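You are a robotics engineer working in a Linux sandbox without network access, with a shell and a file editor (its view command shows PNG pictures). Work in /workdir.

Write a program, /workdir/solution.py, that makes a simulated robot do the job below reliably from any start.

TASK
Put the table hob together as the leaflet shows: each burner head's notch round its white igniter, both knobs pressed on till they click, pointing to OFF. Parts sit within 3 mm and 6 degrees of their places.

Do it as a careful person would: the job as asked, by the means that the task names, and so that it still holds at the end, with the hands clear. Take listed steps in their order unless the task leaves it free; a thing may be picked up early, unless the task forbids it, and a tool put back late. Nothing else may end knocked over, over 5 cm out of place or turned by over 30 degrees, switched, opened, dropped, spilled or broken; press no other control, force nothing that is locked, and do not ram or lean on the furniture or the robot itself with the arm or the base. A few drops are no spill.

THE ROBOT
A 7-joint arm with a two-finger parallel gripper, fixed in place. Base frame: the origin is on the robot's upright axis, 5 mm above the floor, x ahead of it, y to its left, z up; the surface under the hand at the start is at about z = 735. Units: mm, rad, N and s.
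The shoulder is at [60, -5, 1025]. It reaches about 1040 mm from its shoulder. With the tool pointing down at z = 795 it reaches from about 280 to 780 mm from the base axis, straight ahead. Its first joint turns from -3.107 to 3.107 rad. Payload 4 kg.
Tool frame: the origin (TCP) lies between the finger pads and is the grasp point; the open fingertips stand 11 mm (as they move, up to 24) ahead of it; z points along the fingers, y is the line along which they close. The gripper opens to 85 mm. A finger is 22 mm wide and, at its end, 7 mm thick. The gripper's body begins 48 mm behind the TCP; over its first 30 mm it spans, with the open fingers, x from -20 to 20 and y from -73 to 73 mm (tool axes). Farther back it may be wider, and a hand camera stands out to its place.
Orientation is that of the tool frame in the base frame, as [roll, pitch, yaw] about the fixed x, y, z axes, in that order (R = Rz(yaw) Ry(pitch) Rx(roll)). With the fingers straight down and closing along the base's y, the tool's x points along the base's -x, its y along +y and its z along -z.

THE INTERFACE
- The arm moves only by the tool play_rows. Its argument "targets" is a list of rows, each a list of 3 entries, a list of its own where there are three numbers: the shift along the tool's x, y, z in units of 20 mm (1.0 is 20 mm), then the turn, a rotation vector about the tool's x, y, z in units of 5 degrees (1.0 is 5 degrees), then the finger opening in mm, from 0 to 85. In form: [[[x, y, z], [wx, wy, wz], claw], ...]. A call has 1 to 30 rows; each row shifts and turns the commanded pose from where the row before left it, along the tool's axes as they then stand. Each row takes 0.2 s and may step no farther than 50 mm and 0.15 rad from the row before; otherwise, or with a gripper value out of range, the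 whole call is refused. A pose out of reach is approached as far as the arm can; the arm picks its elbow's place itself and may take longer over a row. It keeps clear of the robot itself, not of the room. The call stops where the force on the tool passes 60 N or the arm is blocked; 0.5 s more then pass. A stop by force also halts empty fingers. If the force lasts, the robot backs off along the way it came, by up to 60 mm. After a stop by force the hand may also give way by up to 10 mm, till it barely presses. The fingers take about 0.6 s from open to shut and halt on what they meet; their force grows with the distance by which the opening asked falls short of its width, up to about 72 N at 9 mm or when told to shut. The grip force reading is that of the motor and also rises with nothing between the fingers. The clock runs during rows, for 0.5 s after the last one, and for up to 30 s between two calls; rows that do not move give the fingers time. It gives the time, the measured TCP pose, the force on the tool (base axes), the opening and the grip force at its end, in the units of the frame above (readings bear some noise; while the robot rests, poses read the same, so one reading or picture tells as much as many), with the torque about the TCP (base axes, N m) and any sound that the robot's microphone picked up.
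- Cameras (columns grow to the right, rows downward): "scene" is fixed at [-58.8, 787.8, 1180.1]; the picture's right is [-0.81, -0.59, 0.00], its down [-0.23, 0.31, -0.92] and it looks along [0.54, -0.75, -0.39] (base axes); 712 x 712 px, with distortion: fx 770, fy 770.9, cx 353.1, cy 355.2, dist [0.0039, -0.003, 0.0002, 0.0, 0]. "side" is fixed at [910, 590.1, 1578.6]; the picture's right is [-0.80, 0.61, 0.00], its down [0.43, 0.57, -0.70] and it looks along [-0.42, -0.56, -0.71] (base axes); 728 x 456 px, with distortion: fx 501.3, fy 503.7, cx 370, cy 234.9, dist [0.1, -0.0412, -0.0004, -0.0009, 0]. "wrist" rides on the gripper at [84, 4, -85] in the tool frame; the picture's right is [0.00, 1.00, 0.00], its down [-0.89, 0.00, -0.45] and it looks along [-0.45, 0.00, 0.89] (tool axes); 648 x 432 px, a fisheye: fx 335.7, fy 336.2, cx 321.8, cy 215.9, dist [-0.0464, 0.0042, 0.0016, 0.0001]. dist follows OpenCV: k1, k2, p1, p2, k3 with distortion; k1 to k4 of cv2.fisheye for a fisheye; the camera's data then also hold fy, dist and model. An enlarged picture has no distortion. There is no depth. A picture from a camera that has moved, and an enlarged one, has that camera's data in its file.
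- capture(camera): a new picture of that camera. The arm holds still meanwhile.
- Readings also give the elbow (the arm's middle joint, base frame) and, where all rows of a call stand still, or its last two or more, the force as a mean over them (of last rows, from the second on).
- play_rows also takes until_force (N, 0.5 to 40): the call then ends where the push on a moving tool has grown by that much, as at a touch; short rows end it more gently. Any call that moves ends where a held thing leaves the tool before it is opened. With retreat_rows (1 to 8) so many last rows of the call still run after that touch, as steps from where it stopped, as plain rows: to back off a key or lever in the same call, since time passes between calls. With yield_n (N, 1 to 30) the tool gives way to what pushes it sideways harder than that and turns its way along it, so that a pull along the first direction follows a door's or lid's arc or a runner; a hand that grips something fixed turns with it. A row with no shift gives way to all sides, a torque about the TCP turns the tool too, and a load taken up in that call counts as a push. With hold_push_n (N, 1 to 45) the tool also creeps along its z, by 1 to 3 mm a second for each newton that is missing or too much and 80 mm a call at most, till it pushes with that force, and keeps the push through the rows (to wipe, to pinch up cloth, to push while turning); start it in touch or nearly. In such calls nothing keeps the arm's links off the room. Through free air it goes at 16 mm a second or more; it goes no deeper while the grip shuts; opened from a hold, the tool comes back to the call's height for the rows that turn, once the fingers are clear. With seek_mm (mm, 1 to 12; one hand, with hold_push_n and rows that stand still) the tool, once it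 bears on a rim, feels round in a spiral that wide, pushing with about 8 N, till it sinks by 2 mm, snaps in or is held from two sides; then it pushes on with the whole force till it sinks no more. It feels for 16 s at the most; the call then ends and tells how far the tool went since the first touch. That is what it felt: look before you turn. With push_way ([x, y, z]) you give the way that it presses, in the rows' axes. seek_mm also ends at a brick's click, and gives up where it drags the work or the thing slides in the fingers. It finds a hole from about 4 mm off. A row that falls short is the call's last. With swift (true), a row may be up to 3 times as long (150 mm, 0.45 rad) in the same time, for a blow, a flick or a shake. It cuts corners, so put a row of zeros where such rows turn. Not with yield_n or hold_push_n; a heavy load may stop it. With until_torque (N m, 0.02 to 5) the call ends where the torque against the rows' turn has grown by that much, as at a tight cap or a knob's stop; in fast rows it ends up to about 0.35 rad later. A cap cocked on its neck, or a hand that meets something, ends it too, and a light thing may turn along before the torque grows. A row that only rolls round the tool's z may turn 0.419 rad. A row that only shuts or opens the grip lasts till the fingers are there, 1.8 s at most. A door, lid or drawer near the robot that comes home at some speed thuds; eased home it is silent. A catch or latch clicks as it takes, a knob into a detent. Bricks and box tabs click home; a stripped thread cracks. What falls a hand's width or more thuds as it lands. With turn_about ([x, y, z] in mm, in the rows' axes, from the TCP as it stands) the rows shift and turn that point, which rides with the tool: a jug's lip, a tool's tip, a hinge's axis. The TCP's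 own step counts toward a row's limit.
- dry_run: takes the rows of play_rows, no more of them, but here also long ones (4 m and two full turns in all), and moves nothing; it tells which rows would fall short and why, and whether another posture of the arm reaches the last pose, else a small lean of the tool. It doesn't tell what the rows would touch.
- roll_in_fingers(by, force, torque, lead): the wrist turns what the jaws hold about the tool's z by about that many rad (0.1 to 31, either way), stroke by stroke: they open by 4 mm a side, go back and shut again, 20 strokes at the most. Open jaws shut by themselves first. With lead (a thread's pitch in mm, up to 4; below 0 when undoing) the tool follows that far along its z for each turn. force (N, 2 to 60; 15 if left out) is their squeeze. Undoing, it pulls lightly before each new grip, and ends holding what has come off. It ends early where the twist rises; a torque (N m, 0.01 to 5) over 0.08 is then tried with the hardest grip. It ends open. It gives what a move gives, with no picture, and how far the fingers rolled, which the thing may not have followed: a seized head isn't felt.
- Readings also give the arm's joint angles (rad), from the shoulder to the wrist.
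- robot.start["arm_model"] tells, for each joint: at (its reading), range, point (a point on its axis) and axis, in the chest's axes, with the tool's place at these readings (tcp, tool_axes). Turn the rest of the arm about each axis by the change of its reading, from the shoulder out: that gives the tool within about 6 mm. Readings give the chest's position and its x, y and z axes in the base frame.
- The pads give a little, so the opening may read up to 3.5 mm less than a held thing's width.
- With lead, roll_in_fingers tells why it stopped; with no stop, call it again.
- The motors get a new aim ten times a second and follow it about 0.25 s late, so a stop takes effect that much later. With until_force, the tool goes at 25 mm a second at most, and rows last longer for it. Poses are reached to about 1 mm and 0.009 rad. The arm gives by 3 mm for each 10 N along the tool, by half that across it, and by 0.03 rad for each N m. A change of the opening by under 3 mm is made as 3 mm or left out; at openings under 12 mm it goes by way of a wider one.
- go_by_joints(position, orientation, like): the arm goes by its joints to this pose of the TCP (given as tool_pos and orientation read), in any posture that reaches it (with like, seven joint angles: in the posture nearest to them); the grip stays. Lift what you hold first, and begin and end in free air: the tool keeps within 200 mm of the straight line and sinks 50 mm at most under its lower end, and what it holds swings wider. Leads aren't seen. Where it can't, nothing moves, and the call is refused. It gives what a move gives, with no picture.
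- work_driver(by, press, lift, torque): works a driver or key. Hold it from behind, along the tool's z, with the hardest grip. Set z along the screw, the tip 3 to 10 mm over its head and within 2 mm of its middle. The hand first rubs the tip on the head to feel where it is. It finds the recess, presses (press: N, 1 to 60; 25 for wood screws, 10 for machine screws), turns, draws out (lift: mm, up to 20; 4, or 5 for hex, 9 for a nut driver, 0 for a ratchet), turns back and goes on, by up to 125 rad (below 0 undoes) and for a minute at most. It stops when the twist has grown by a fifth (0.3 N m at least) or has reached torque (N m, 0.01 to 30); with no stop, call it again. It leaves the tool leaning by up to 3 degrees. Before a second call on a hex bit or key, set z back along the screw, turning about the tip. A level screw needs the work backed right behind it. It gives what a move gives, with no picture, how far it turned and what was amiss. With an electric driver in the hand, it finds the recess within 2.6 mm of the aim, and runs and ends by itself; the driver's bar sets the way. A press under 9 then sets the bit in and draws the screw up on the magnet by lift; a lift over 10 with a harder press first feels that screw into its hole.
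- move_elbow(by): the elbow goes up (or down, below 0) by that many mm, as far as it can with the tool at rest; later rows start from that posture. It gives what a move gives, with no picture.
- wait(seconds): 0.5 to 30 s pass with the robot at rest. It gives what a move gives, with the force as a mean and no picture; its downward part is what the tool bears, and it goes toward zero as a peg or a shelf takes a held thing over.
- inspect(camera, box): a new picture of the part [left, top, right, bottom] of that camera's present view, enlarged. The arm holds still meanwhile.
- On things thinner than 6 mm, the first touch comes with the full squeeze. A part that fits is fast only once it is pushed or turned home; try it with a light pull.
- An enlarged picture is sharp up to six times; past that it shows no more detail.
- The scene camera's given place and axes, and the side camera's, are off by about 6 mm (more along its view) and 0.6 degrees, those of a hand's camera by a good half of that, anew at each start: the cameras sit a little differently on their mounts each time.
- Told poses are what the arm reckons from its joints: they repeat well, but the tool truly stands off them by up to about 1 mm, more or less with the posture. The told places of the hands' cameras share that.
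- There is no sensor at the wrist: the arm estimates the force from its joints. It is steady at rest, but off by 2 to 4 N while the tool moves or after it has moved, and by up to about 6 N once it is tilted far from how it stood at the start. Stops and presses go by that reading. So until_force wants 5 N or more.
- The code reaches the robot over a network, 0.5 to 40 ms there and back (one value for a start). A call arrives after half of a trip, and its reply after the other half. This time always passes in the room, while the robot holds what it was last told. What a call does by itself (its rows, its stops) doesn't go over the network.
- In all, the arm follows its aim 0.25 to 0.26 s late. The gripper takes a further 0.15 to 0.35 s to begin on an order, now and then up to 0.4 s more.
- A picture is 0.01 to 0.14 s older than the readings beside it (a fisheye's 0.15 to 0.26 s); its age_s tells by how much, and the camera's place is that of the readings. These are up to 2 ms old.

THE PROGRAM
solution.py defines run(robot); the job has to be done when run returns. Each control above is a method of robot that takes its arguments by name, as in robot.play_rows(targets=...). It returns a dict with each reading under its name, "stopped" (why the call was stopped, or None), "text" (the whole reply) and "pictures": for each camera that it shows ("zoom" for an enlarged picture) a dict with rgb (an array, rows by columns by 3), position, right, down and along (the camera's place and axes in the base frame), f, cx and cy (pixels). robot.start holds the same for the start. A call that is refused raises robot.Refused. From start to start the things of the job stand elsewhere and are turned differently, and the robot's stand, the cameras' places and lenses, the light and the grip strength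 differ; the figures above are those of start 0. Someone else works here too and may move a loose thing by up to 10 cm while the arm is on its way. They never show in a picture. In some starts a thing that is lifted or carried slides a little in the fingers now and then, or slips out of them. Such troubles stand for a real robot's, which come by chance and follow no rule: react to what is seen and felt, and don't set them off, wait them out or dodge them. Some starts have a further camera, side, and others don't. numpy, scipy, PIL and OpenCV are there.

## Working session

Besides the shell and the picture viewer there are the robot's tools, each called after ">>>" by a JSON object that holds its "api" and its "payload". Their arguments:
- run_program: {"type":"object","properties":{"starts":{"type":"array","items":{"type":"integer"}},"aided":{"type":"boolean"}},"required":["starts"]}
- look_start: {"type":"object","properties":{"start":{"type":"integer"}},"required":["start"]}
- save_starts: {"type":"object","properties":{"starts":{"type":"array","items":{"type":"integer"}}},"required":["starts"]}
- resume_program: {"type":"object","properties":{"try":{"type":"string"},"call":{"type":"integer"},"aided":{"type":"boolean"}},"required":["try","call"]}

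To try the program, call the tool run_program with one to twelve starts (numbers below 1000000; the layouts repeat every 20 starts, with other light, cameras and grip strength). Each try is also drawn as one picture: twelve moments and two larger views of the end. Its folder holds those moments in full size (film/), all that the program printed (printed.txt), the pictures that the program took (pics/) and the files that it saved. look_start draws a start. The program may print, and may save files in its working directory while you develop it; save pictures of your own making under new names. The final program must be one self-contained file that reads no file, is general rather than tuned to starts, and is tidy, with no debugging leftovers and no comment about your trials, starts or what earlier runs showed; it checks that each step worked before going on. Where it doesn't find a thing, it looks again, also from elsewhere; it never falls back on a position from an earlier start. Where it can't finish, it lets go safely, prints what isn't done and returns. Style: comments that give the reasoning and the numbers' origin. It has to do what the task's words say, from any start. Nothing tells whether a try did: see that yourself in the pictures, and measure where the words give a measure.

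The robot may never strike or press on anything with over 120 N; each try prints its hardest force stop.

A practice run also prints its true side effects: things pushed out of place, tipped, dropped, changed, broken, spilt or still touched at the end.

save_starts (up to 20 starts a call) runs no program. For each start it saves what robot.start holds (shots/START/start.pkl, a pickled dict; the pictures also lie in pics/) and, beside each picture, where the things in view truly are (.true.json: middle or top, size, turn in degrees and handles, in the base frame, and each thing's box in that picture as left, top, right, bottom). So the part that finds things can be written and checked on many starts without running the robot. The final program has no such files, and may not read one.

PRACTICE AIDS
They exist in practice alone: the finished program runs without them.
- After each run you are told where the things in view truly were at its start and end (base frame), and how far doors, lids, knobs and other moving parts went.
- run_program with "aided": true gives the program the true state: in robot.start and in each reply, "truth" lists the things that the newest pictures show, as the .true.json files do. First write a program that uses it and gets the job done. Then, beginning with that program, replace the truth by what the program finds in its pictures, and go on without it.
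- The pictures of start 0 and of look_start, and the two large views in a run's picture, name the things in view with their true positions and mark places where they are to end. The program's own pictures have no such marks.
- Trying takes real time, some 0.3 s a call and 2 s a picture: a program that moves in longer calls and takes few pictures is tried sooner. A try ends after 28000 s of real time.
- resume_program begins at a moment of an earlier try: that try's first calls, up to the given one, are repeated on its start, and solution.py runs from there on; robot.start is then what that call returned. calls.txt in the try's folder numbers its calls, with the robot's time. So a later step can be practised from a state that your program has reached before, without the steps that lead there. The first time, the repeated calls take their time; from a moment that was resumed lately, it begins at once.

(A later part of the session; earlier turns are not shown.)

>>> {"api": "run_program", "payload": {"starts": [0,1,2,3,4,5], "aided": true}}

```text
start 0: the program ran to its end; ended at 797 s after 555 calls; force stops 0; side effects: none; picture: runs/010_start0/film.png
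truly, at the start (base frame, mm): table hob middle [451.0, -24.0, 773.0], turned -74.0 degrees; drip dish middle [341.0, 349.0, 751.0], turned 176.0 degrees; large burner head middle [529.0, 224.0, 756.0], turned -141.0 degrees; large burner cap middle [461.0, 237.0, 749.0], turned 108.0 degrees; pan support middle [536.0, 404.0, 770.0], turned -132.0 degrees; drip dish middle [388.0, -435.0, 751.0], turned 163.0 degrees; small burner head middle [733.0, -307.0, 747.0], turned -117.0 degrees; small burner cap middle [473.0, -300.0, 749.0], turned 91.0 degrees; pan support middle [563.0, -433.0, 770.0], turned 125.0 degrees; hob knob middle [321.0, 184.0, 755.0], turned 147.0 degrees; hob knob middle [367.0, -292.0, 755.0], turned 54.0 degrees; parts board middle [456.0, 302.0, 739.0], turned -86.0 degrees
truly, at the end (base frame, mm): table hob middle [451.0, -24.0, 773.0], turned -74.0 degrees; drip dish middle [446.0, 59.0, 796.0], turned 147.0 degrees; large burner head middle [446.0, 59.0, 808.0], turned -74.0 degrees; large burner cap middle [447.0, 58.0, 820.0], turned 76.0 degrees; pan support middle [445.0, 60.0, 815.0], turned -164.0 degrees; drip dish middle [490.0, -98.0, 796.0], turned -177.0 degrees; small burner head middle [490.0, -98.0, 808.0], turned -75.0 degrees; small burner cap middle [490.0, -99.0, 820.0], turned 150.0 degrees; pan support middle [490.0, -99.0, 815.0], turned -165.0 degrees; hob knob middle [359.0, -12.0, 803.0], turned -74.0 degrees; hob knob middle [379.0, -83.0, 803.0], turned -74.0 degrees; parts board middle [492.0, -353.0, 739.0], turned -81.0 degrees; parts board middle [456.0, 302.0, 739.0], turned -86.0 degrees; table hob leaflet middle [806.0, -9.0, 865.0], turned -86.0 degrees
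large burner cap: the arm was stopped (stopped in row 5: the held thing left the tool; the commanded pose is now the measured one)

start 1: the program ran to its end; ended at 729 s after 501 calls; force stops 0; side effects: none; picture: runs/010_start1/film.png
truly, at the start (base frame, mm): table hob middle [502.0, 255.0, 783.0], turned -45.0 degrees; drip dish middle [118.0, 489.0, 756.0], turned 164.0 degrees; large burner head middle [349.0, 540.0, 762.0], turned -44.0 degrees; large burner cap middle [299.0, 431.0, 754.0], turned -143.0 degrees; pan support middle [254.0, 642.0, 776.0], turned 75.0 degrees; drip dish middle [721.0, -143.0, 756.0], turned -161.0 degrees; small burner head middle [696.0, 119.0, 762.0], turned -61.0 degrees; small burner cap middle [546.0, -59.0, 754.0], turned -162.0 degrees; pan support middle [792.0, 15.0, 778.0], turned -165.0 degrees; hob knob middle [192.0, 329.0, 761.0], turned -173.0 degrees; hob knob middle [648.0, 39.0, 761.0], turned 76.0 degrees; parts board middle [242.0, 473.0, 744.0], turned -46.0 degrees
truly, at the end (base frame, mm): table hob middle [502.0, 255.0, 783.0], turned -45.0 degrees; drip dish middle [448.0, 334.0, 810.0], turned 120.0 degrees; large burner head middle [447.0, 335.0, 825.0], turned -45.0 degrees; large burner cap middle [447.0, 335.0, 838.0], turned 171.0 degrees; pan support middle [254.0, 642.0, 776.0], turned 75.0 degrees; drip dish middle [583.0, 202.0, 810.0], turned -118.0 degrees; small burner head middle [582.0, 202.0, 825.0], turned -44.0 degrees; small burner cap middle [582.0, 203.0, 838.0], turned 154.0 degrees; pan support middle [792.0, 15.0, 778.0], turned -165.0 degrees; hob knob middle [192.0, 329.0, 761.0], turned -173.0 degrees; hob knob middle [648.0,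 39.0, 761.0], turned 76.0 degrees; parts board middle [242.0, 473.0, 744.0], turned -46.0 degrees; table hob leaflet middle [738.0, 415.0, 863.0], turned -44.0 degrees
large burner cap: the part is no longer where it was
small burner cap: the part does not sit right
small burner cap: the part was not found
small burner cap: the part was not found
small burner cap: the part was not found

start 2: the program ran to its end; ended at 685 s after 458 calls; force stops 0; side effects: none; picture: runs/010_start2/film.png
truly, at the start (base frame, mm): table hob middle [426.0, 311.0, 790.0], turned -53.0 degrees; drip dish middle [35.0, 542.0, 765.0], turned 28.0 degrees; large burner head middle [309.0, 565.0, 770.0], turned 163.0 degrees; large burner cap middle [205.0, 477.0, 763.0], turned 159.0 degrees; pan support middle [211.0, 699.0, 783.0], turned 62.0 degrees; drip dish middle [670.0, -75.0, 765.0], turned -123.0 degrees; small burner head middle [691.0, 229.0, 770.0], turned -68.0 degrees; small burner cap middle [517.0, 21.0, 761.0], turned -3.0 degrees; pan support middle [797.0, 78.0, 785.0], turned -94.0 degrees; hob knob middle [174.0, 415.0, 770.0], turned 168.0 degrees; hob knob middle [609.0, 72.0, 770.0], turned -12.0 degrees; parts board middle [173.0, 544.0, 753.0], turned -53.0 degrees
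truly, at the end (base frame, mm): table hob middle [426.0, 311.0, 790.0], turned -53.0 degrees; drip dish middle [388.0, 390.0, 814.0], turned -25.0 degrees; large burner head middle [387.0, 391.0, 828.0], turned -53.0 degrees; large burner cap middle [387.0, 392.0, 840.0], turned 147.0 degrees; pan support middle [211.0, 699.0, 783.0], turned 62.0 degrees; drip dish middle [493.0, 253.0, 814.0], turned -85.0 degrees; small burner head middle [493.0, 253.0, 828.0], turned -52.0 degrees; small burner cap middle [517.0, 21.0, 761.0], turned -3.0 degrees; pan support middle [797.0, 78.0, 785.0], turned -94.0 degrees; hob knob middle [174.0, 415.0, 770.0], turned 168.0 degrees; hob knob middle [609.0, 72.0, 770.0], turned -12.0 degrees; table hob leaflet middle [629.0, 582.0, 873.0], turned -58.0 degrees; parts board middle [173.0, 544.0, 753.0], turned -53.0 degrees
large burner cap: the part does not sit right
large burner cap: the part was not found
large burner cap: the part was not found
large burner cap: the part was not found

start 3: the program ran to its end; ended at 717 s after 504 calls; force stops 0; side effects: none; picture: runs/010_start3/film.png
truly, at the start (base frame, mm): table hob middle [498.0, 136.0, 788.0], turned -48.0 degrees; drip dish middle [197.0, 371.0, 765.0], turned -82.0 degrees; large burner head middle [443.0, 424.0, 770.0], turned -6.0 degrees; large burner cap middle [355.0, 367.0, 763.0], turned -108.0 degrees; pan support middle [303.0, 534.0, 785.0], turned -102.0 degrees; drip dish middle [664.0, -240.0, 765.0], turned 100.0 degrees; small burner head middle [720.0, 7.0, 770.0], turned -84.0 degrees; small burner cap middle [626.0, -97.0, 763.0], turned 142.0 degrees; pan support middle [833.0, -106.0, 785.0], turned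 -92.0 degrees; hob knob middle [260.0, 201.0, 761.0], turned 25.0 degrees; hob knob middle [614.0, -147.0, 770.0], turned -111.0 degrees; parts board middle [317.0, 420.0, 753.0], turned -48.0 degrees
truly, at the end (base frame, mm): table hob middle [498.0, 136.0, 788.0], turned -48.0 degrees; drip dish middle [453.0, 212.0, 813.0], turned -130.0 degrees; large burner head middle [454.0, 212.0, 826.0], turned -48.0 degrees; large burner cap middle [454.0, 211.0, 839.0], turned -111.0 degrees; pan support middle [453.0, 212.0, 833.0], turned 132.0 degrees; drip dish middle [568.0, 84.0, 813.0], turned 97.0 degrees; small burner head middle [569.0, 85.0, 826.0], turned -48.0 degrees; small burner cap middle [570.0, 85.0, 839.0], turned -177.0 degrees; pan support middle [569.0, 85.0, 833.0], turned 42.0 degrees; hob knob middle [404.0, 105.0, 821.0], turned -48.0 degrees; hob knob middle [457.0, 47.0, 821.0], turned -48.0 degrees; parts board middle [703.0, -151.0, 753.0], turned -44.0 degrees; table hob leaflet middle [785.0, 276.0, 878.0], turned -61.0 degrees; parts board middle [317.0, 420.0, 753.0], turned -48.0 degrees

start 4: the program ran to its end; ended at 133 s after 74 calls; force stops 0; side effects: hob dish0 was dropped, not set down; picture: runs/010_start4/film.png
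truly, at the start (base frame, mm): table hob middle [496.0, 302.0, 784.0], turned -47.0 degrees; drip dish middle [117.0, 499.0, 757.0], turned 30.0 degrees; large burner head middle [378.0, 612.0, 763.0], turned -147.0 degrees; large burner cap middle [301.0, 511.0, 756.0], turned 137.0 degrees; pan support middle [197.0, 693.0, 779.0], turned 45.0 degrees; drip dish middle [741.0, -38.0, 757.0], turned 148.0 degrees; small burner head middle [755.0, 133.0, 763.0], turned -93.0 degrees; small burner cap middle [557.0, 9.0, 756.0], turned -71.0 degrees; pan support middle [905.0, 84.0, 778.0], turned 44.0 degrees; hob knob middle [191.0, 417.0, 763.0], turned -10.0 degrees; hob knob middle [565.0, 66.0, 763.0], turned 157.0 degrees; parts board middle [238.0, 548.0, 746.0], turned -38.0 degrees; table hob leaflet middle [699.0, 543.0, 873.0], turned -43.0 degrees
truly, at the end (base frame, mm): table hob middle [496.0, 302.0, 784.0], turned -47.0 degrees; drip dish middle [221.0, 523.0, 764.0], turned 30.0 degrees; large burner head middle [378.0, 612.0, 763.0], turned -147.0 degrees; large burner cap middle [301.0, 511.0, 756.0], turned 137.0 degrees; pan support middle [197.0, 693.0, 779.0], turned 45.0 degrees; drip dish middle [741.0, -38.0, 757.0], turned 148.0 degrees; small burner head middle [755.0, 133.0, 763.0], turned -93.0 degrees; small burner cap middle [557.0, 9.0, 756.0], turned -71.0 degrees; pan support middle [905.0, 84.0, 778.0], turned 44.0 degrees; hob knob middle [191.0, 417.0, 763.0], turned -10.0 degrees; hob knob middle [565.0, 66.0, 763.0], turned 157.0 degrees; parts board middle [238.0, 548.0, 746.0], turned -38.0 degrees
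left drip dish: the part does not show in the hand as it was taken
Traceback (most recent call last):
  File "solution.py", line 1244, in run
    self.fit_part(seat)
    ~~~~~~~~~~~~~^^^^^^
  File "solution.py", line 1291, in g
    r = f(self, *a, **k)
  File "solution.py", line 1235, in fit_part
    plan, goal = self.carry(plan, seat)
                 ~~~~~~~~~~^^^^^^^^^^^^
  File "solution.py", line 1161, in carry
    plan = self.in_hand(seat.shape, plan)
  File "solution.py", line 1291, in g
    r = f(self, *a, **k)
  File "solution.py", line 1134, in in_hand
    raise Trouble("the part does not show in the hand as it was taken")
<run_path>.Trouble: the part does not show in the hand as it was taken

During handling of the above exception, another exception occurred:

Traceback (most recent call last):
  File "solution.py", line 1333, in run
    try: _run(robot)
         ~~~~^^^^^^^
  File "solution.py", line 1254, in run
    Job(Arm(robot)).run()
    ~~~~~~~~~~~~~~~~~~~^^
  File "solution.py", line 1248, in run
    self.let_go()
    ~~~~~~~~~~~^^
  File "solution.py", line 1226, in let_go
    self.travel(raised(self.taken_at, 45), self.table.top + 210)
    ~~~~~~~~~~~^^^^^^^^^^^^^^^^^^^^^^^^^^^^^^^^^^^^^^^^^^^^^^^^^
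  File "solution.py", line 993, in travel
    arm.go(T)
    ~~~~~~^^^
  File "solution.py", line 1291, in g
    r = f(self, *a, **k)
  File "solution.py", line 785, in go
    raise Trouble(f"the arm was stopped ({self.reply['stopped']})")
<run_path>.Trouble: the arm was stopped (stopped in row 1: the held thing left the tool; the commanded pose is now the measured one)

start 5: the program ran to its end; ended at 1236 s after 810 calls; force stops 0; side effects: none; picture: runs/010_start5/film.png
truly, at the start (base frame, mm): table hob middle [459.0, 218.0, 786.0], turned -46.0 degrees; drip dish middle [113.0, 493.0, 761.0], turned -15.0 degrees; large burner head middle [391.0, 522.0, 767.0], turned 20.0 degrees; large burner cap middle [295.0, 418.0, 759.0], turned -2.0 degrees; pan support middle [273.0, 645.0, 782.0], turned -37.0 degrees; drip dish middle [658.0, -191.0, 761.0], turned 34.0 degrees; small burner head middle [723.0, 137.0, 767.0], turned 69.0 degrees; small burner cap middle [576.0, 2.0, 759.0], turned -40.0 degrees; pan support middle [757.0, -23.0, 782.0], turned -18.0 degrees; hob knob middle [177.0, 364.0, 766.0], turned -119.0 degrees; hob knob middle [574.0, -152.0, 766.0], turned -41.0 degrees; parts board middle [672.0, -28.0, 749.0], turned -45.0 degrees
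truly, at the end (base frame, mm): table hob middle [459.0, 218.0, 786.0], turned -46.0 degrees; drip dish middle [410.0, 295.0, 811.0], turned -61.0 degrees; large burner head middle [410.0, 294.0, 825.0], turned -46.0 degrees; large burner cap middle [411.0, 295.0, 838.0], turned -46.0 degrees; pan support middle [411.0, 295.0, 832.0], turned -46.0 degrees; drip dish middle [533.0, 167.0, 811.0], turned 86.0 degrees; small burner head middle [534.0, 167.0, 825.0], turned -45.0 degrees; small burner cap middle [534.0, 168.0, 838.0], turned 3.0 degrees; pan support middle [533.0, 168.0, 832.0], turned -46.0 degrees; hob knob middle [364.0, 181.0, 820.0], turned -46.0 degrees; hob knob middle [420.0, 124.0, 820.0], turned -46.0 degrees; parts board middle [244.0, 497.0, 749.0], turned -53.0 degrees; table hob leaflet middle [697.0, 451.0, 877.0], turned -52.0 degrees
right drip dish: the arm was stopped (stopped in row 2: the held thing left the tool; the commanded pose is now the measured one)
large burner cap: the part is no longer where it was
right knob: the part does not sit right
right knob: the part was not found
right knob: the part was not found
right knob: the part was not found
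```

```bash
cd /workdir/dev; ls; wc -l *.py; cat p6_job.py
```

```text
base.py
build.py
collect.py
g1.py
g2.py
g3.py
g4.py
g5.py
g6.py
g7.py
geo.py
head.py
log.py
ov.py
p0_math.py
p1_shape.py
p2_kit.py
p3_view.py
p4_find.py
p5_arm.py
p6_job.py
probe.py
t1.py
t10.py
t2.py
t3.py
t4.py
t5.py
t6.py
t7.py
t8.py
t9.py
tri.py
   71 base.py
    7 build.py
   44 collect.py
   16 g1.py
   26 g2.py
   37 g3.py
   33 g4.py
   27 g5.py
   17 g6.py
   17 g7.py
   69 geo.py
    6 head.py
   82 log.py
    5 ov.py
   67 p0_math.py
  200 p1_shape.py
  126 p2_kit.py
  168 p3_view.py
  117 p4_find.py
  160 p5_arm.py
  422 p6_job.py
   20 probe.py
   16 t1.py
   18 t10.py
   11 t2.py
   15 t3.py
   21 t4.py
   11 t5.py
   17 t6.py
   23 t7.py
    5 t8.py
    9 t9.py
   20 tri.py
 1903 total
from p5_arm import *
#<<<


# ---------------------------------------------------------------------------
# The table: what lies where
# ---------------------------------------------------------------------------

SURE = 0.5      # a part shows 0.55 to 0.9 of its edges, a chance likeness under 0.45
SEEN = 0.35     # enough where a part is expected to the millimetre


class Table:
    """The hob, the loose parts and the fitted ones, as they were last seen."""

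    def __init__(self, hob):
        self.hob = hob
        self.loose = []
        self.fitted = {}    # by seat
        # No wall can stand within the hull of the robot and of the things that were seen.
        self.open_ground = np.vstack([hob.points[:, :2], (0, 150), (0, -150)])

    @property
    def top(self):
        return self.hob.place[2] - HOB_HEIGHT * self.hob.scale

    def others(self, *but):
        return [thing for thing in (self.hob, *self.loose, *self.fitted.values()) if thing not in but]

    def add(self, thing):
        self.loose.append(thing)
        self.open_ground = np.vstack([self.open_ground, thing.points[::5, :2]])

    def missing(self, shape):
        return (sum(seat.shape is shape for seat in SEATS)
                - sum(thing.shape is shape for thing in self.others()))

    def seat_pose(self, seat):
        return self.hob.T @ pose(np.array(seat.place) * self.hob.scale)

    def sits_well(self, part, seat):
        """The task allows 3 mm and 6 degrees; a third of that is left for errors of sight."""
        error = inv(self.seat_pose(seat)) @ part.T
        yaw = wrap(yaw_of(error), part.shape.period) if part.shape.period else 0
        return norm(error[:3, 3]) < 2 and np.hypot(yaw, tilt_of(error)) < np.radians(4)

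    def follow_hob(self, guess, views, held=()):
        """Fits the hob anew and moves the fitted parts with it; False if it isn't there."""
        def carried(T):
            return {seat: part.at(T @ inv(self.hob.T) @ part.T) for seat, part in self.fitted.items()}

        others = [*carried(guess).values(), *held]
        seen = fit(Thing(FITTINGS, guess, self.hob.scale), views, loose(3, 0.7, 0, 0.02), COARSE, others)
        if agreement(seen, views, others) < SEEN:
            return False
        self.fitted, self.hob = carried(seen.T), self.hob.at(seen.T)
        return True

    def is_free(self, thing):
        """Whether a part can lie there: not in the table, and not in or round another."""
        for other in self.others():
            if (other.distance(thing.points + 3 * UP) == 0).mean() > 0.03:
                return False
            if other is not self.hob and norm((other.middle - thing.middle)[:2]) < 20:
                return False
        return thing.place[2] > self.top - 8

    def scan(self, areas):
        """Looks for the missing parts in (view, middle, half size) areas."""
        # In this order, each kind is known before another one could be mistaken for it.
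        for shape in (SUPPORT, DISH, LARGE_CAP, SMALL_CAP, KNOB, LARGE_HEAD, SMALL_HEAD):
            if not self.missing(shape):
                continue
            others = self.others()
            found = [(agreement(thing, [view], others), thing, view) for view, middle, half in areas
                     for thing in candidates(view, shape, self.hob.scale, middle, half, others, 4)]
            for share, thing, view in sorted(found, key=lambda entry: -entry[0]):
                if share > 0.3 and self.missing(shape) and self.is_free(thing):
                    if share < SURE:
                        thing = examine(thing, [view], others)
                    if agreement(thing, [view], others) > SURE and self.is_free(thing):
                        self.add(thing)

    def clearance(self, points, *but):
        return min(thing.distance(points).min() for thing in self.others(*but))

    def trespass(self, points):
        """A cost for reaching toward a wall, or toward the leaflet behind the hob."""
        sides = ConvexHull(self.open_ground).equations
        outside = (points[:, :2] @ sides[:, :2].T + sides[:, 2]).max()
        # The leaflet is about as long as the hob, may stand off to a side, and leans back.
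        x, y, z = self.hob.to_own(points).T
        behind = np.minimum(330 - np.abs(x), y - 120 - 0.5 * (z + HOB_HEIGHT)).max()
        return max(outside, 0) / 15 + max(behind, 0) / 15


# ---------------------------------------------------------------------------
# The job
# ---------------------------------------------------------------------------

GAP = 7.0       # room between each open pad and a part

# hold: the tool's pose in the part's frame; turn: the part's turn on its seat.
Plan = namedtuple("Plan", "hold width turn")


def locate_hob(arm):
    """Finds the hob, and calibrates the wrist camera on it."""
    height = 735 + HOB_HEIGHT   # the table is told to lie at about z = 735
    patches = [blue_patch(picture, camera_pose(picture), height)
               for picture in arm.robot.start["pictures"].values()]
    spots = [patch[0] for patch in patches if patch]
    spots += [apply(spin(bearing), (480, 0, height)) for bearing in (0, 0.6, -0.6)]
    for spot in spots:
        above = arm.viewpoint(spot, 400, arm.bearing(spot), 0.2)
        if arm.strain(above) > 10:
            continue
        arm.swing(above)
        view = arm.look()
        hob = find_hob(view, height)
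        if hob is None or agreement(hob, [view]) < SEEN:
            continue
        middle = hob.to_base((0, -40, 0))
        views = []
        # Near and far, left and right: that tells the camera's seat and the hob's size apart.
        for distance, yaw, pitch in ((400, 0, 0.2), (200, 0, 0.25), (260, 1.7, -0.3),
                                     (220, 0, -0.2), (260, -1.7, -0.3)):
            arm.go(arm.viewpoint(middle, distance, arm.bearing(middle) + yaw, pitch))
            views.append(arm.look(middle, 0.55 * distance))
            views += [arm.look(hob.to_base((x, 0, 10)), 65) for x in (-BURNER_X, BURNER_X)]
        hob = calibrate(hob, views)
        if min(agreement(hob, views[first:first + 3]) for first in range(0, len(views), 3)) > SEEN:
            arm.mount_error = inv(camera_pose(views[0].picture)) @ views[0].camera
            return hob
    raise Trouble("the hob was not found")


class Job:
    def __init__(self, arm):
        self.arm = arm
        self.table = Table(locate_hob(arm))
        self.scale = self.table.hob.scale
        self.taken_at = None    # the tool's pose at the last grip
        self.last_seen = None   # where a part was last lost from hand or sight

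    # --- moving about ---

    def travel(self, goal, height=None):
        """Goes at or over a height of the TCP, turning only over the table's open middle."""
        arm, hob = self.arm, self.table.hob
        # Fitted pan supports stand 115 mm high, and the fingertips up to 24 mm under the TCP.
        height = height or self.table.top + 175
        way = [raised(T, max(height - T[2, 3], 0)) for T in (arm.T, goal)]
        if arm.off(goal) > 150 or norm(turn_of(inv(arm.T) @ goal)) > 0.6:
            inward = [T.copy() for T in way]
            for T in inward:
                own = np.clip(hob.to_own(T[:3, 3]), (-300, -40, 0), (300, 40, 0))
                T[:2, 3] = hob.to_base(own)[:2]
            way[1:1] = inward
        for T in way:
            arm.go(T)
        arm.go(goal, 20)

    def straighten(self):
        """Brings the elbow back up, high over the hob, if it has wandered to a side."""
        arm, middle = self.arm, self.table.hob.to_base((0, -40, 0))
        if abs(arm.angles[2]) > 1.0:
            above = arm.viewpoint(middle, 400, arm.bearing(middle), 0.2)
            self.travel(above)
            arm.swing(above)

    def look_from_above(self, target, distance, radius, lean=(0, 0)):
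        """An enlarged picture from an easy pose, its line of sight leaning as asked."""
        arm = self.arm
        poses = [arm.viewpoint(target, distance, arm.bearing(target) + yaw, pitch)
                 for yaw in np.arange(-1.8, 1.9, 0.6) for pitch in np.arange(-0.3, 0.9, 0.1)]
        self.travel(min(poses, key=lambda T: arm.strain(T) + self.table.trespass(arm.bulk(T, 85))
                        + 20 * norm((T[:3, :3] @ SIGHT)[:2] - lean) ** 2))
        return arm.look(target, radius)

    # --- finding the parts ---

    def area(self, place, distance, half):
        middle = np.append(place[:2], self.table.top + BOARD / 2)
        return self.look_from_above(middle, distance, half), middle, half

    def survey(self):
        """Looks beside the hob, and if parts are still missing, again from other places."""
        table = self.table
        if self.last_seen is not None:
            view, middle, half = self.area(self.last_seen, 380, 190)
            table.scan([(view, middle + UP * rise * self.scale, half) for rise in (0, HOB_HEIGHT)])
        for spots in (((360, -110), (360, 60)), ((250, -170), (470, -30), (250, 150))):
            if any(table.missing(seat.shape) for seat in SEATS):
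                table.scan([self.area(apply(table.hob.T, (side * x, y, 0)), 400, 230)
                            for side in (1, -1) for x, y in spots])

    def locate(self, seat):
        """The nearest loose part for a seat, freshly fitted, and the view that shows it."""
        table = self.table
        for _ in range(4):
            if not any(thing.shape is seat.shape for thing in table.loose):
                self.survey()
            parts = [thing for thing in table.loose if thing.shape is seat.shape]
            if not parts:
                break
            part = min(parts, key=lambda thing: norm(thing.place - table.seat_pose(seat)[:3, 3]))
            # It, or a neighbour, may have been moved by up to 100 mm.
            area = self.area(part.place, 280, 115 + part.radius)
            for thing in [thing for thing in table.loose if area[0].shows(thing)]:
                others = table.others(thing)
                if agreement(refine(thing, area[:1], others, COARSE), area[:1], others) < SEEN:
                    table.loose.remove(thing)
            table.scan([area])
            if part in table.loose:
                table.loose.remove(part)
                view = self.arm.look(part.middle, part.radius + 22)
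                part = examine(part, [view], table.others())
                if agreement(part, [view], table.others()) > SURE:
                    table.add(part)
                    return part, view
        raise Trouble("the part was not found")

    # --- picking ---

    def crowding(self, T, width, part):
        """A cost for how near the open hand comes to anything but the part."""
        points = self.arm.bulk(T, min(width + 2 * GAP, 85))
        room = self.table.clearance(points, part)
        sunk = self.table.top + 0.5 - points[:, 2].min()
        return (max(12 - room, 0) / 3) ** 2 + 100 * (room < 1.5) + 5 * max(sunk, 0) + self.table.trespass(points)

    def plan(self, part, seat):
        """The hold that is easiest and roomiest both where the part lies and at its seat."""
        arm, seat_pose = self.arm, self.table.seat_pose(seat)
        options = []
        for grip in grips_of(part.shape):
            width = grip.width * self.scale
            # Leaning about the closing line adds reach; a pad's corner then dips, so rise by that.
            for pitch in np.arange(-3, 7) * 0.1:
                tips = grip.tips * self.scale + UP * 11 * abs(np.sin(pitch))
                hold = hand_down(grip.yaw, pitch, tips) @ pose(-UP * fingertip(width))
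                cost = (grip.cost + (pitch / 0.2) ** 2 + arm.strain(part.T @ hold)
                        + arm.strain(raised(part.T @ hold, 110)))
                if cost < np.inf:
                    options += [(cost + arm.strain(seat_pose @ spin(turn) @ hold), Plan(hold, width, turn))
                                for turn in np.arange(0, 6.2, part.shape.period or np.pi / 4)]
        best, lowest = None, np.inf
        for cost, plan in sorted(options, key=lambda option: option[0]):
            if cost >= lowest:
                break
            for T in (part.T, seat_pose @ spin(plan.turn)):
                if cost < lowest:
                    cost += self.crowding(T @ plan.hold, plan.width, part)
            if cost < lowest:
                best, lowest = plan, cost
        if lowest > 100:
            raise Trouble("the hand can't get at the part")
        return best

    def pick(self, seat):
        """Grips a part for the seat, and returns the plan."""
        arm, table = self.arm, self.table
        part, top_view = self.locate(seat)
        plan = self.plan(part, seat)
        arm.set_fingers(plan.width + 2 * GAP)
        over = part.shape.height * self.scale + 15 + fingertip(plan.width) - plan.hold[2, 3]
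        self.travel(raised(part.T @ plan.hold, over))
        # A last, slanting look: it gives height and lean, and shows if the part was moved.
        table.loose.remove(part)
        views = [top_view, arm.look(part.middle, part.radius + 15)]
        part = examine(part, views, table.others())
        if min(agreement(part, [view], table.others()) for view in views) < SEEN:
            raise Trouble("the part is no longer where it was")
        goal = self.taken_at = part.T @ plan.hold
        arm.go(raised(goal, over - 8), 10, 0.6)
        arm.go(goal, 3, 0.6, until_force=10)
        arm.set_fingers(plan.width - 9)     # 9 mm short gives the full squeeze
        arm.rest()
        if not -3.6 < arm.width - plan.width < 2:
            raise Trouble(f"the grip is {arm.width:.1f} mm wide, not {plan.width:.1f}")
        return plan

    # --- placing ---

    def in_hand(self, shape, plan):
        """Measures how the part sits in the fingers, and corrects the plan for it."""
        arm, others = self.arm, self.table.others()
        arm.rest()
        if not arm.holds_something():
            raise Trouble("the part slipped out")
        part = Thing(shape, arm.T @ inv(plan.hold), self.scale)
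        views = [arm.look(part.middle, part.radius + 18)]
        # Between flat pads it can slide along them and swing about the closing line, little else.
        x, y, z = plan.hold[:3, :3].T
        tips = apply(plan.hold, UP * (fingertip(plan.width) - 5))
        freedoms = [(*shift, 0, 0, 0, 0) for shift in (2 * x, 0.5 * y, 2 * z)]
        freedoms += [(*np.cross(tips, turn), *turn, 0) for turn in (0.015 * x, 0.05 * y, 0.015 * z)]
        part = best_of([fit(part, views, freedoms, blurs, others) for blurs in (FINE, (4, 3) + COARSE)],
                       views, others)
        if agreement(part, views, others) < SEEN:
            raise Trouble("the part does not show in the hand as it was taken")
        return plan._replace(hold=inv(part.T) @ arm.T)

    def sight_hob(self, seat, held=()):
        """Fits the hob in the arm's present posture, whose errors then drop out."""
        arm, hob = self.arm, self.table.hob
        views = [arm.look(hob.to_base((0, -40, 0)), 170),
                 arm.look(hob.to_base(seat.place), seat.shape.radius + 20)]
        return views if self.table.follow_hob(hob.T, views, held) else None

    def find_hob_again(self, held=()):
        table = self.table
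        close = self.look_from_above(table.hob.to_base((0, -40, 0)), 380, 260)
        guess = find_hob(self.arm.look(), table.hob.place[2])
        if guess is None or not table.follow_hob(guess.T, [close], held):
            raise Trouble("the hob was lost from sight")

    def carry(self, plan, seat):
        """Brings the part over its seat; returns the plan and the part's pose once seated."""
        arm, table = self.arm, self.table
        arm.go(raised(arm.T, 25), 6)
        plan = self.in_hand(seat.shape, plan)
        highest = max(thing.points[:, 2].max() for thing in table.others())
        for _ in range(3):
            # From 45 mm up, the camera sees past the part to the stud or spindle under it.
            over = raised(table.seat_pose(seat) @ spin(plan.turn), seat.entry * self.scale + 45)
            self.travel(over @ plan.hold, highest + 15 + plan.hold[2, 3])
            plan = self.in_hand(seat.shape, plan)
            part = Thing(seat.shape, arm.T @ inv(plan.hold), self.scale)
            views = self.sight_hob(seat, [part])
            if views:
                goal = table.seat_pose(seat) @ spin(plan.turn)
                if seat.guide:
                    guide = table.fitted[seat.guide]
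                    seen = fit(guide, views, loose(1), FINE, table.others(guide) + [part])
                    goal[:2, 3] = seen.middle[:2]
                return plan, goal
            self.find_hob_again()
        raise Trouble("the seat was not found")

    def lower(self, goal):
        """Lowers the part till it bears; returns how far the tool stays over the goal."""
        # 2 mm a row: the arm's lag then adds under 10 N. The last millimetre presses with 3 N.
        self.arm.move(raised(goal, -1), 2, until_force=9)
        self.arm.rest()
        return self.arm.T[2, 3] - goal[2, 3]

    def press(self, force, **options):
        """Pushes straight down, and eases off again so that the hand won't lurch as it opens."""
        arm = self.arm
        down = (-UP @ arm.T[:3, :3]).tolist()
        arm.play([arm.T] * 15, hold_push_n=force, push_way=down, **options)
        arm.play([arm.T] * 8, hold_push_n=3, push_way=down)

    def set_down(self, plan, seat, goal):
        """Seats the held part and lets it go."""
        arm, entry = self.arm, seat.entry * self.scale
        arm.heard = ""
        for _ in range(3):
            arm.go(raised(goal, entry + 9) @ plan.hold, 8, until_force=15)
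            plan = self.in_hand(seat.shape, plan)
            seated = goal @ plan.hold
            arm.go(raised(seated, entry + 3), 5, 0.4)
            if self.lower(seated) > (entry - 2 if seat.shape is KNOB else 1.5):
                self.press(10, seek_mm=3)   # it bears on a rim: feel for the way in
            if seat.shape is KNOB and arm.T[2, 3] - seated[2, 3] < entry - 2:
                self.press(44)              # push fits take up to 36 N, and the reading errs by 4
            if ("snap" in arm.heard or "click" in arm.heard) if seat.shape is KNOB else arm.T[2, 3] - seated[2, 3] < 1.5:
                arm.set_fingers(plan.width + 2 * GAP)
                arm.go(raised(arm.T, 60), 10)
                return
        raise Trouble("the part would not go home")

    def check(self, seat):
        """Looks whether the part that was let go sits as the task asks."""
        table = self.table
        part = Thing(seat.shape, table.seat_pose(seat), self.scale)
        views = self.sight_hob(seat, [part])
        if views:
            part = refine(part.at(table.seat_pose(seat)), views, table.others(), COARSE)
            table.fitted[seat] = part
            if agreement(part, views, table.others(part)) > SEEN and table.sits_well(part, seat):
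                return
            del table.fitted[seat]
        raise Trouble("the part does not sit right")

    # --- the whole job ---

    def let_go(self):
        """Sets a held part down where it was taken from, and lifts the hand clear."""
        arm = self.arm
        if arm.holds_something() and arm.off(self.taken_at) > 5:
            self.travel(raised(self.taken_at, 45), self.table.top + 210)
            self.lower(self.taken_at)
        self.last_seen = arm.T[:3, 3]
        arm.set_fingers(arm.width + 2 * GAP)
        arm.move(raised(arm.T, 60), 10)

    def fit_part(self, seat):
        self.straighten()
        plan = self.pick(seat)
        plan, goal = self.carry(plan, seat)
        self.set_down(plan, seat, goal)
        self.check(seat)

    def run(self):
        self.survey()
        for seat in SEATS:
            for _ in range(4):
                try:
                    self.fit_part(seat)
                    break
                except Trouble as trouble:
                    print(f"{seat.name}: {trouble}")
                    self.let_go()
            else:
                return


def run(robot):
    Job(Arm(robot)).run()
```

```bash
cd /workdir/dev; cat p4_find.py p5_arm.py
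```

```text
from p3_view import *
#<<<


# ---------------------------------------------------------------------------
# Finding things
# ---------------------------------------------------------------------------

COARSE = (2, 1.5, 1.1, 0.8, 0.5, 0.3)    # blurs for a guess that is up to 4 mm off
FINE = (1.1, 0.8, 0.5, 0.3, 0.2)         # and for one that is up to 2 mm off


def blue_patch(picture, camera, height):
    """Middle, yaw and length of the largest blue patch on a level plane, or None."""
    step = 4.0
    grid = plane_grid((300, 0, height), 800, step)
    seen = apply(inv(camera), grid)
    rgb = sample(cv2.GaussianBlur(picture["rgb"], (0, 0), 1.5), through_lens(picture, seen))
    red, _, blue = np.moveaxis(rgb.astype(float), -1, 0)
    blueness = (blue - red) / (blue + red + 30) * (unit(seen)[..., 2] > 0.4)
    # The boards may look bluish too, but never half as much as the hob's enamel.
    mask = (blueness > max(0.13, 0.55 * cv2.blur(blueness, (15, 15)).max())).astype(np.uint8)
    mask = cv2.morphologyEx(mask, cv2.MORPH_OPEN, np.ones((5, 5), np.uint8))
    outlines = cv2.findContours(mask, cv2.RETR_EXTERNAL, cv2.CHAIN_APPROX_SIMPLE)[0]
    outline = max(outlines, key=cv2.contourArea, default=None)
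    if outline is None or cv2.contourArea(outline) * step ** 2 < 0.2 * 360 * 220:
        return None
    middle, sides, degrees = cv2.minAreaRect(outline)
    yaw = np.radians(degrees + 90 * (sides[0] < sides[1]))
    return grid[0, 0] + step * np.append(middle, 0), yaw, step * (max(sides) + 1)


def find_hob(view, height):
    """The hob in one view from above, taking its top to lie at this height; or None."""
    patch = blue_patch(view.picture, view.camera, height)
    if patch is None:
        return None
    middle, yaw, length = patch
    # The burners lie 28 mm behind the top's middle. Glare may shorten the patch.
    guesses = [Thing(HOB, spin(yaw + flip, middle) @ pose((0, 28 * scale, 0)), scale)
               for flip in (0, np.pi) for scale in (np.clip(length / 360, 0.85, 1.15), 1.0)]
    fits = [fit(guess, [view], loose(20, 0, 0, 0.1, 0.06), (12, 8, 5, 3, 2, 1, 0.5)) for guess in guesses]
    return max(fits, key=lambda hob: agreement(hob, [view]))


def calibrate(hob, views):
    """Fits the hob and the camera's true seat together to views from several sides.

    The seat is told to be off by some 3 mm and 0.3 degrees (0.006 rad).
    """
    levels = [Thing(HOB, raised(hob.T, by), hob.scale * (1 - by / (views[0].eye[2] - hob.place[2])))
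              for by in range(-30, 31, 6)]
    hob = max(levels, key=lambda level: agreement(level, views, blur=4))
    for shape, blurs in ((HOB, (6, 4, 3, 2, 1.4)), (FITTINGS, (1.4, 1, 0.7, 0.5, 0.3, 0.2))):
        hob = fit(Thing(shape, hob.T, hob.scale), views, loose(5, 10, 0.003, 0.02, 0.03), blurs,
                  camera_spread=np.repeat([3.5, 0.006], 3))
    return Thing(HOB, hob.T, hob.scale)


def ring_scores(view, grid, radius):
    """For each point of a level 1 mm grid: how well a circle round it shows."""
    pixels = view.pixels(grid)
    flat = sample(view.tone, pixels)
    flat -= cv2.GaussianBlur(flat, (0, 0), 2.0)     # soft shadows and shading drop out
    gx, gy = (cv2.Scharr(flat, cv2.CV_32F, i, 1 - i) / 32 for i in (1, 0))
    xx, xy, yy = dot(gx, gx), dot(gx, gy), dot(gy, gy)
    weight = view.inside(pixels) / (xx + yy + 9 * view.faint ** 2)
    x, y, _ = np.moveaxis(plane_grid((0, 0, 0), int(radius) + 4, 1.0), -1, 0)
    ring = np.exp(-0.5 * ((np.hypot(x, y) - radius) / (0.6 + 0.012 * radius)) ** 2)
    # Directions enter by their double angle, so that light-on-dark equals dark-on-light.
    angle = 2 * np.arctan2(y, x)
    return sum(cv2.filter2D(field * weight, -1, ring * wave / ring.sum(), borderType=cv2.BORDER_CONSTANT)
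               for field, wave in ((xx - yy, np.cos(angle)), (2 * xy, np.sin(angle))))


def best_of(things, views, others, blur=0.35):
    return max(things, key=lambda thing: agreement(thing, views, others, blur))


def turned_to_fit(thing, views, others):
    """The thing, turned about its axis to where its notch, mark or arms show best."""
    yaws = np.arange(0, thing.shape.period + 0.01, 0.08)
    return best_of([thing.at(thing.T @ spin(yaw)) for yaw in yaws], views, others, 0.7)


def refine(thing, views, others, blurs=FINE):
    return fit(thing, views, loose(3, 3, 0.1, 0.05 * bool(thing.shape.period)), blurs, others)


def settle(thing, views, others):
    """Fits a part that lies within some 3 mm of a guess, turned any way, maybe leaning."""
    thing = fit(thing, views, loose(2, 1), (1.5, 0.8), others)
    return refine(turned_to_fit(thing, views, others), views, others, COARSE)


def candidates(view, shape, scale, middle, half, others, count):
    """The likeliest poses of a part that stands near middle, up to 5 mm higher or lower."""
    grid = plane_grid(middle, half, 1.0)
    score = sum(ring_scores(view, grid + UP * z * scale, r * scale) for r, z in shape.rings)
    peaks = score == cv2.dilate(score, np.ones((7, 7)))
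    guesses = [Thing(shape, pose(place + (view.eye - place) * rise / (view.eye - place)[2]), scale)
               for place in grid[peaks][np.argsort(-score[peaks])[:30]] for rise in (-BOARD / 2, BOARD / 2)]
    guesses = sorted(filter(view.shows, guesses), key=lambda guess: -agreement(guess, [view], others, 1.2))
    return [settle(guess, [view], others) for guess in guesses[:count]]


def examine(thing, views, others):
    """A thorough fit: from the leans that one side on a board gives, then from all round."""
    lean = min(BOARD / (1.3 * thing.shape.radius), 0.26)
    ways = [spin(yaw)[:3, 0] for yaw in np.arange(8) * np.pi / 4]
    pivot = UP * np.mean([z for _, z in thing.shape.rings])
    guesses = [thing.at(pose(thing.to_base(pivot), lean * way) @ pose(-pivot * thing.scale))
               for way in [0 * UP] + ways]
    fits = [settle(guess, views, others) for guess in guesses] + [refine(thing, views, others)]
    thing = best_of(fits, views, others)
    fits = [refine(thing.at(pose(4 * way) @ thing.T), views, others, COARSE) for way in ways + [UP, -UP]]
    return refine(best_of([thing] + fits, views, others), views, others)
from p4_find import *
#<<<


# ---------------------------------------------------------------------------
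# The arm
# ---------------------------------------------------------------------------

class Arm:
    """Moves the tool to poses in the base frame and takes wrist pictures."""

    def __init__(self, robot):
        self.robot = robot
        self.opening = 85.0
        self.heard = ""
        self.note(robot.start)
        model = robot.start["arm_model"]
        points = np.array(model["point"])
        self.shoulder = np.append(points[0, :2], points[1, 2]) + robot.start["chest position"]
        self.links = norm(np.diff([points[1], points[3], points[5], model["tcp"]], axis=0), axis=1)
        self.lens = robot.start["pictures"]["wrist"]
        self.told_mount = inv(self.T) @ camera_pose(self.lens)
        self.mount_error = np.eye(4)    # from the camera's told pose to its true one
        self.wrist = Shape(12.0)        # what stands out behind the gripper, as the scene shows it
        self.wrist.box((-22, -22, -45), (22, 22, 2), at=self.told_mount)
        self.wrist.box((-46, -46, -260), (95, 46, -150))

    def note(self, reply):
        self.reply = reply
        self.T = pose(reply["tool_pos"], Rotation.from_euler("xyz", reply["orientation"]).as_rotvec())
        self.angles = np.array(reply["joint angles"])
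        self.width = reply["width"]
        self.heard += str(reply.get("heard", ""))
        self.at_rest = False

    @property
    def mount(self):
        return self.told_mount @ self.mount_error

    def bearing(self, place):
        return np.arctan2(place[1] - self.shoulder[1], place[0] - self.shoulder[0])

    def posture(self, T):
        """Joint angles for a tool pose with the elbow straight up (small offsets ignored)."""
        upper, fore, hand = self.links
        wrist = T[:3, 3] - hand * T[:3, 2]
        span = norm(wrist - self.shoulder)
        bend = np.arccos(np.clip((span ** 2 - upper ** 2 - fore ** 2) / (2 * upper * fore), -1, 1))
        lean = (np.arccos((wrist - self.shoulder)[2] / span)
                - np.arctan2(fore * np.sin(bend), upper + fore * np.cos(bend)))
        R = inv(spin(self.bearing(wrist)) @ pose(turn=(0, lean + bend, 0))) @ T @ spin(np.pi)
        return np.array([self.bearing(wrist), lean, 0.0, bend, -np.arctan2(R[1, 2], R[0, 2]),
                         tilt_of(R), -np.arctan2(R[2, 1], -R[2, 0])])

    def strain(self, T):
        """0 for an easy pose, growing toward the joints' ends, and infinite beyond them."""
        _, _, _, bend, twist, wrist, roll = np.abs(self.posture(T))
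        if not (0.25 < bend < 2.45 and 0.25 < wrist < 1.97 and twist < 1.6):
            return np.inf
        near = [(0.7 - bend) / 0.3, (bend - 2.2) / 0.2, (0.6 - wrist) / 0.25, (wrist - 1.7) / 0.2,
                (twist - 0.7) / 0.6, (roll - 2.0) / 0.6]
        return float(np.sum(np.maximum(near, 0) ** 2) + 0.05 * roll ** 2)

    def path(self, start, goal, step=40.0):
        """Poses along a straight way, turning the way round that the last joint allows."""
        def heading(T, roll):
            q = self.posture(T)
            return q[0] + roll + wrap(yaw_of(T) - q[0] - roll)

        yaw = heading(goal, self.posture(goal)[6]) - heading(start, self.angles[6])
        if abs(wrap(yaw)) < 0.2 and norm(goal[:3, 3] - start[:3, 3]) < 200:
            yaw = wrap(yaw)     # a small correction is left to the elbow, even at the joint's end
        rest = turn_of(inv(start) @ spin(-yaw) @ goal)
        shift = goal[:3, 3] - start[:3, 3]
        # A row may turn by 0.15 rad at most.
        count = int(max(norm(shift) / step, (abs(yaw) + norm(rest)) / 0.14)) + 1
        poses = []
        for t in np.arange(1, count + 1) / count:
            poses.append(spin(yaw * t) @ start @ pose(turn=rest * t))
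            poses[-1][:3, 3] = start[:3, 3] + shift * t
        return poses

    def play(self, poses, **options):
        """Runs through poses from the measured one; False if a call was stopped."""
        rows = []
        for before, after in zip([self.T] + poses, poses):
            change = inv(before) @ after
            rows.append([(change[:3, 3] / 20).tolist(), (np.degrees(turn_of(change)) / 5).tolist(),
                         float(self.opening)])
        for first in range(0, len(rows), 30):
            self.note(self.robot.play_rows(targets=rows[first:first + 30], **options))
            if self.reply["stopped"]:
                return False
        return True

    def move(self, goal, step=40.0, **options):
        return self.play(self.path(self.T, goal, step), **options)

    def rest(self):
        # The arm settles for about a second, and a picture may be 0.26 s old.
        if not self.at_rest:
            self.note(self.robot.wait(seconds=0.9))
            self.at_rest = True

    def go(self, goal, step=40.0, within=3.0, **options):
        """A move through free air, corrected till the tool is within that many mm."""
        for _ in range(4):
            if self.off(goal) < within:
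                return
            if not self.move(goal, step, **options):
                raise Trouble(f"the arm was stopped ({self.reply['stopped']})")
            if within < 1:
                self.rest()
        if self.off(goal) > 4 * within:
            raise Trouble("the arm fell short of a pose")

    def off(self, goal):
        """How far the tool is from a pose, a turn counting at 40 mm from the TCP."""
        return max(norm(goal[:3, 3] - self.T[:3, 3]), 40 * norm(turn_of(inv(goal) @ self.T)))

    def swing(self, goal):
        """Goes by the joints, which also brings the elbow up; only for high, free air."""
        self.note(self.robot.go_by_joints(
            position=goal[:3, 3].tolist(), like=np.clip(self.posture(goal), -3, 3).tolist(),
            orientation=Rotation.from_matrix(goal[:3, :3]).as_euler("xyz").tolist()))

    def set_fingers(self, opening):
        self.opening = float(np.clip(opening, 0, 85))
        self.play([self.T] * 3)

    def holds_something(self):
        return self.width > self.opening + 1.5

    def hand(self):
        return Thing(hand_shape(np.clip(self.width, 0, 85)), self.T)

    def bulk(self, T, width):
        """Points all over the hand, the camera and the wrist for a tool pose."""
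        return apply(T, np.vstack([hand_shape(width).edges[::2, :3], self.wrist.edges[:, :3]]))

    def look(self, middle=None, radius=None):
        """The whole wrist picture, or an enlarged one of a ball round a point."""
        self.rest()
        if middle is None:
            picture = self.robot.capture(camera="wrist")["pictures"]["wrist"]
        else:
            seen = apply(inv(self.T @ self.mount), middle)
            half = self.lens["f"] * np.arctan(radius / norm(seen))
            size = np.array(self.lens["rgb"].shape[1::-1])
            centre = np.clip(through_lens(self.lens, seen), 20, size - 20)
            box = np.clip([centre - half, centre + half], 0, size - 1).astype(int)
            picture = self.robot.inspect(camera="wrist", box=box.ravel().tolist())["pictures"]["zoom"]
        return View(picture, camera_pose(picture) @ self.mount_error, self.hand())

    def viewpoint(self, target, distance, yaw, pitch):
        """A tool pose that has the target mid-way between the picture's top and the fingers."""
        return hand_down(yaw, pitch, target) @ pose(-self.mount[:3, 3] - distance * SIGHT)


SIGHT = np.array([-0.26, 0.0, 0.966])   # that line of sight, in the tool frame
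```

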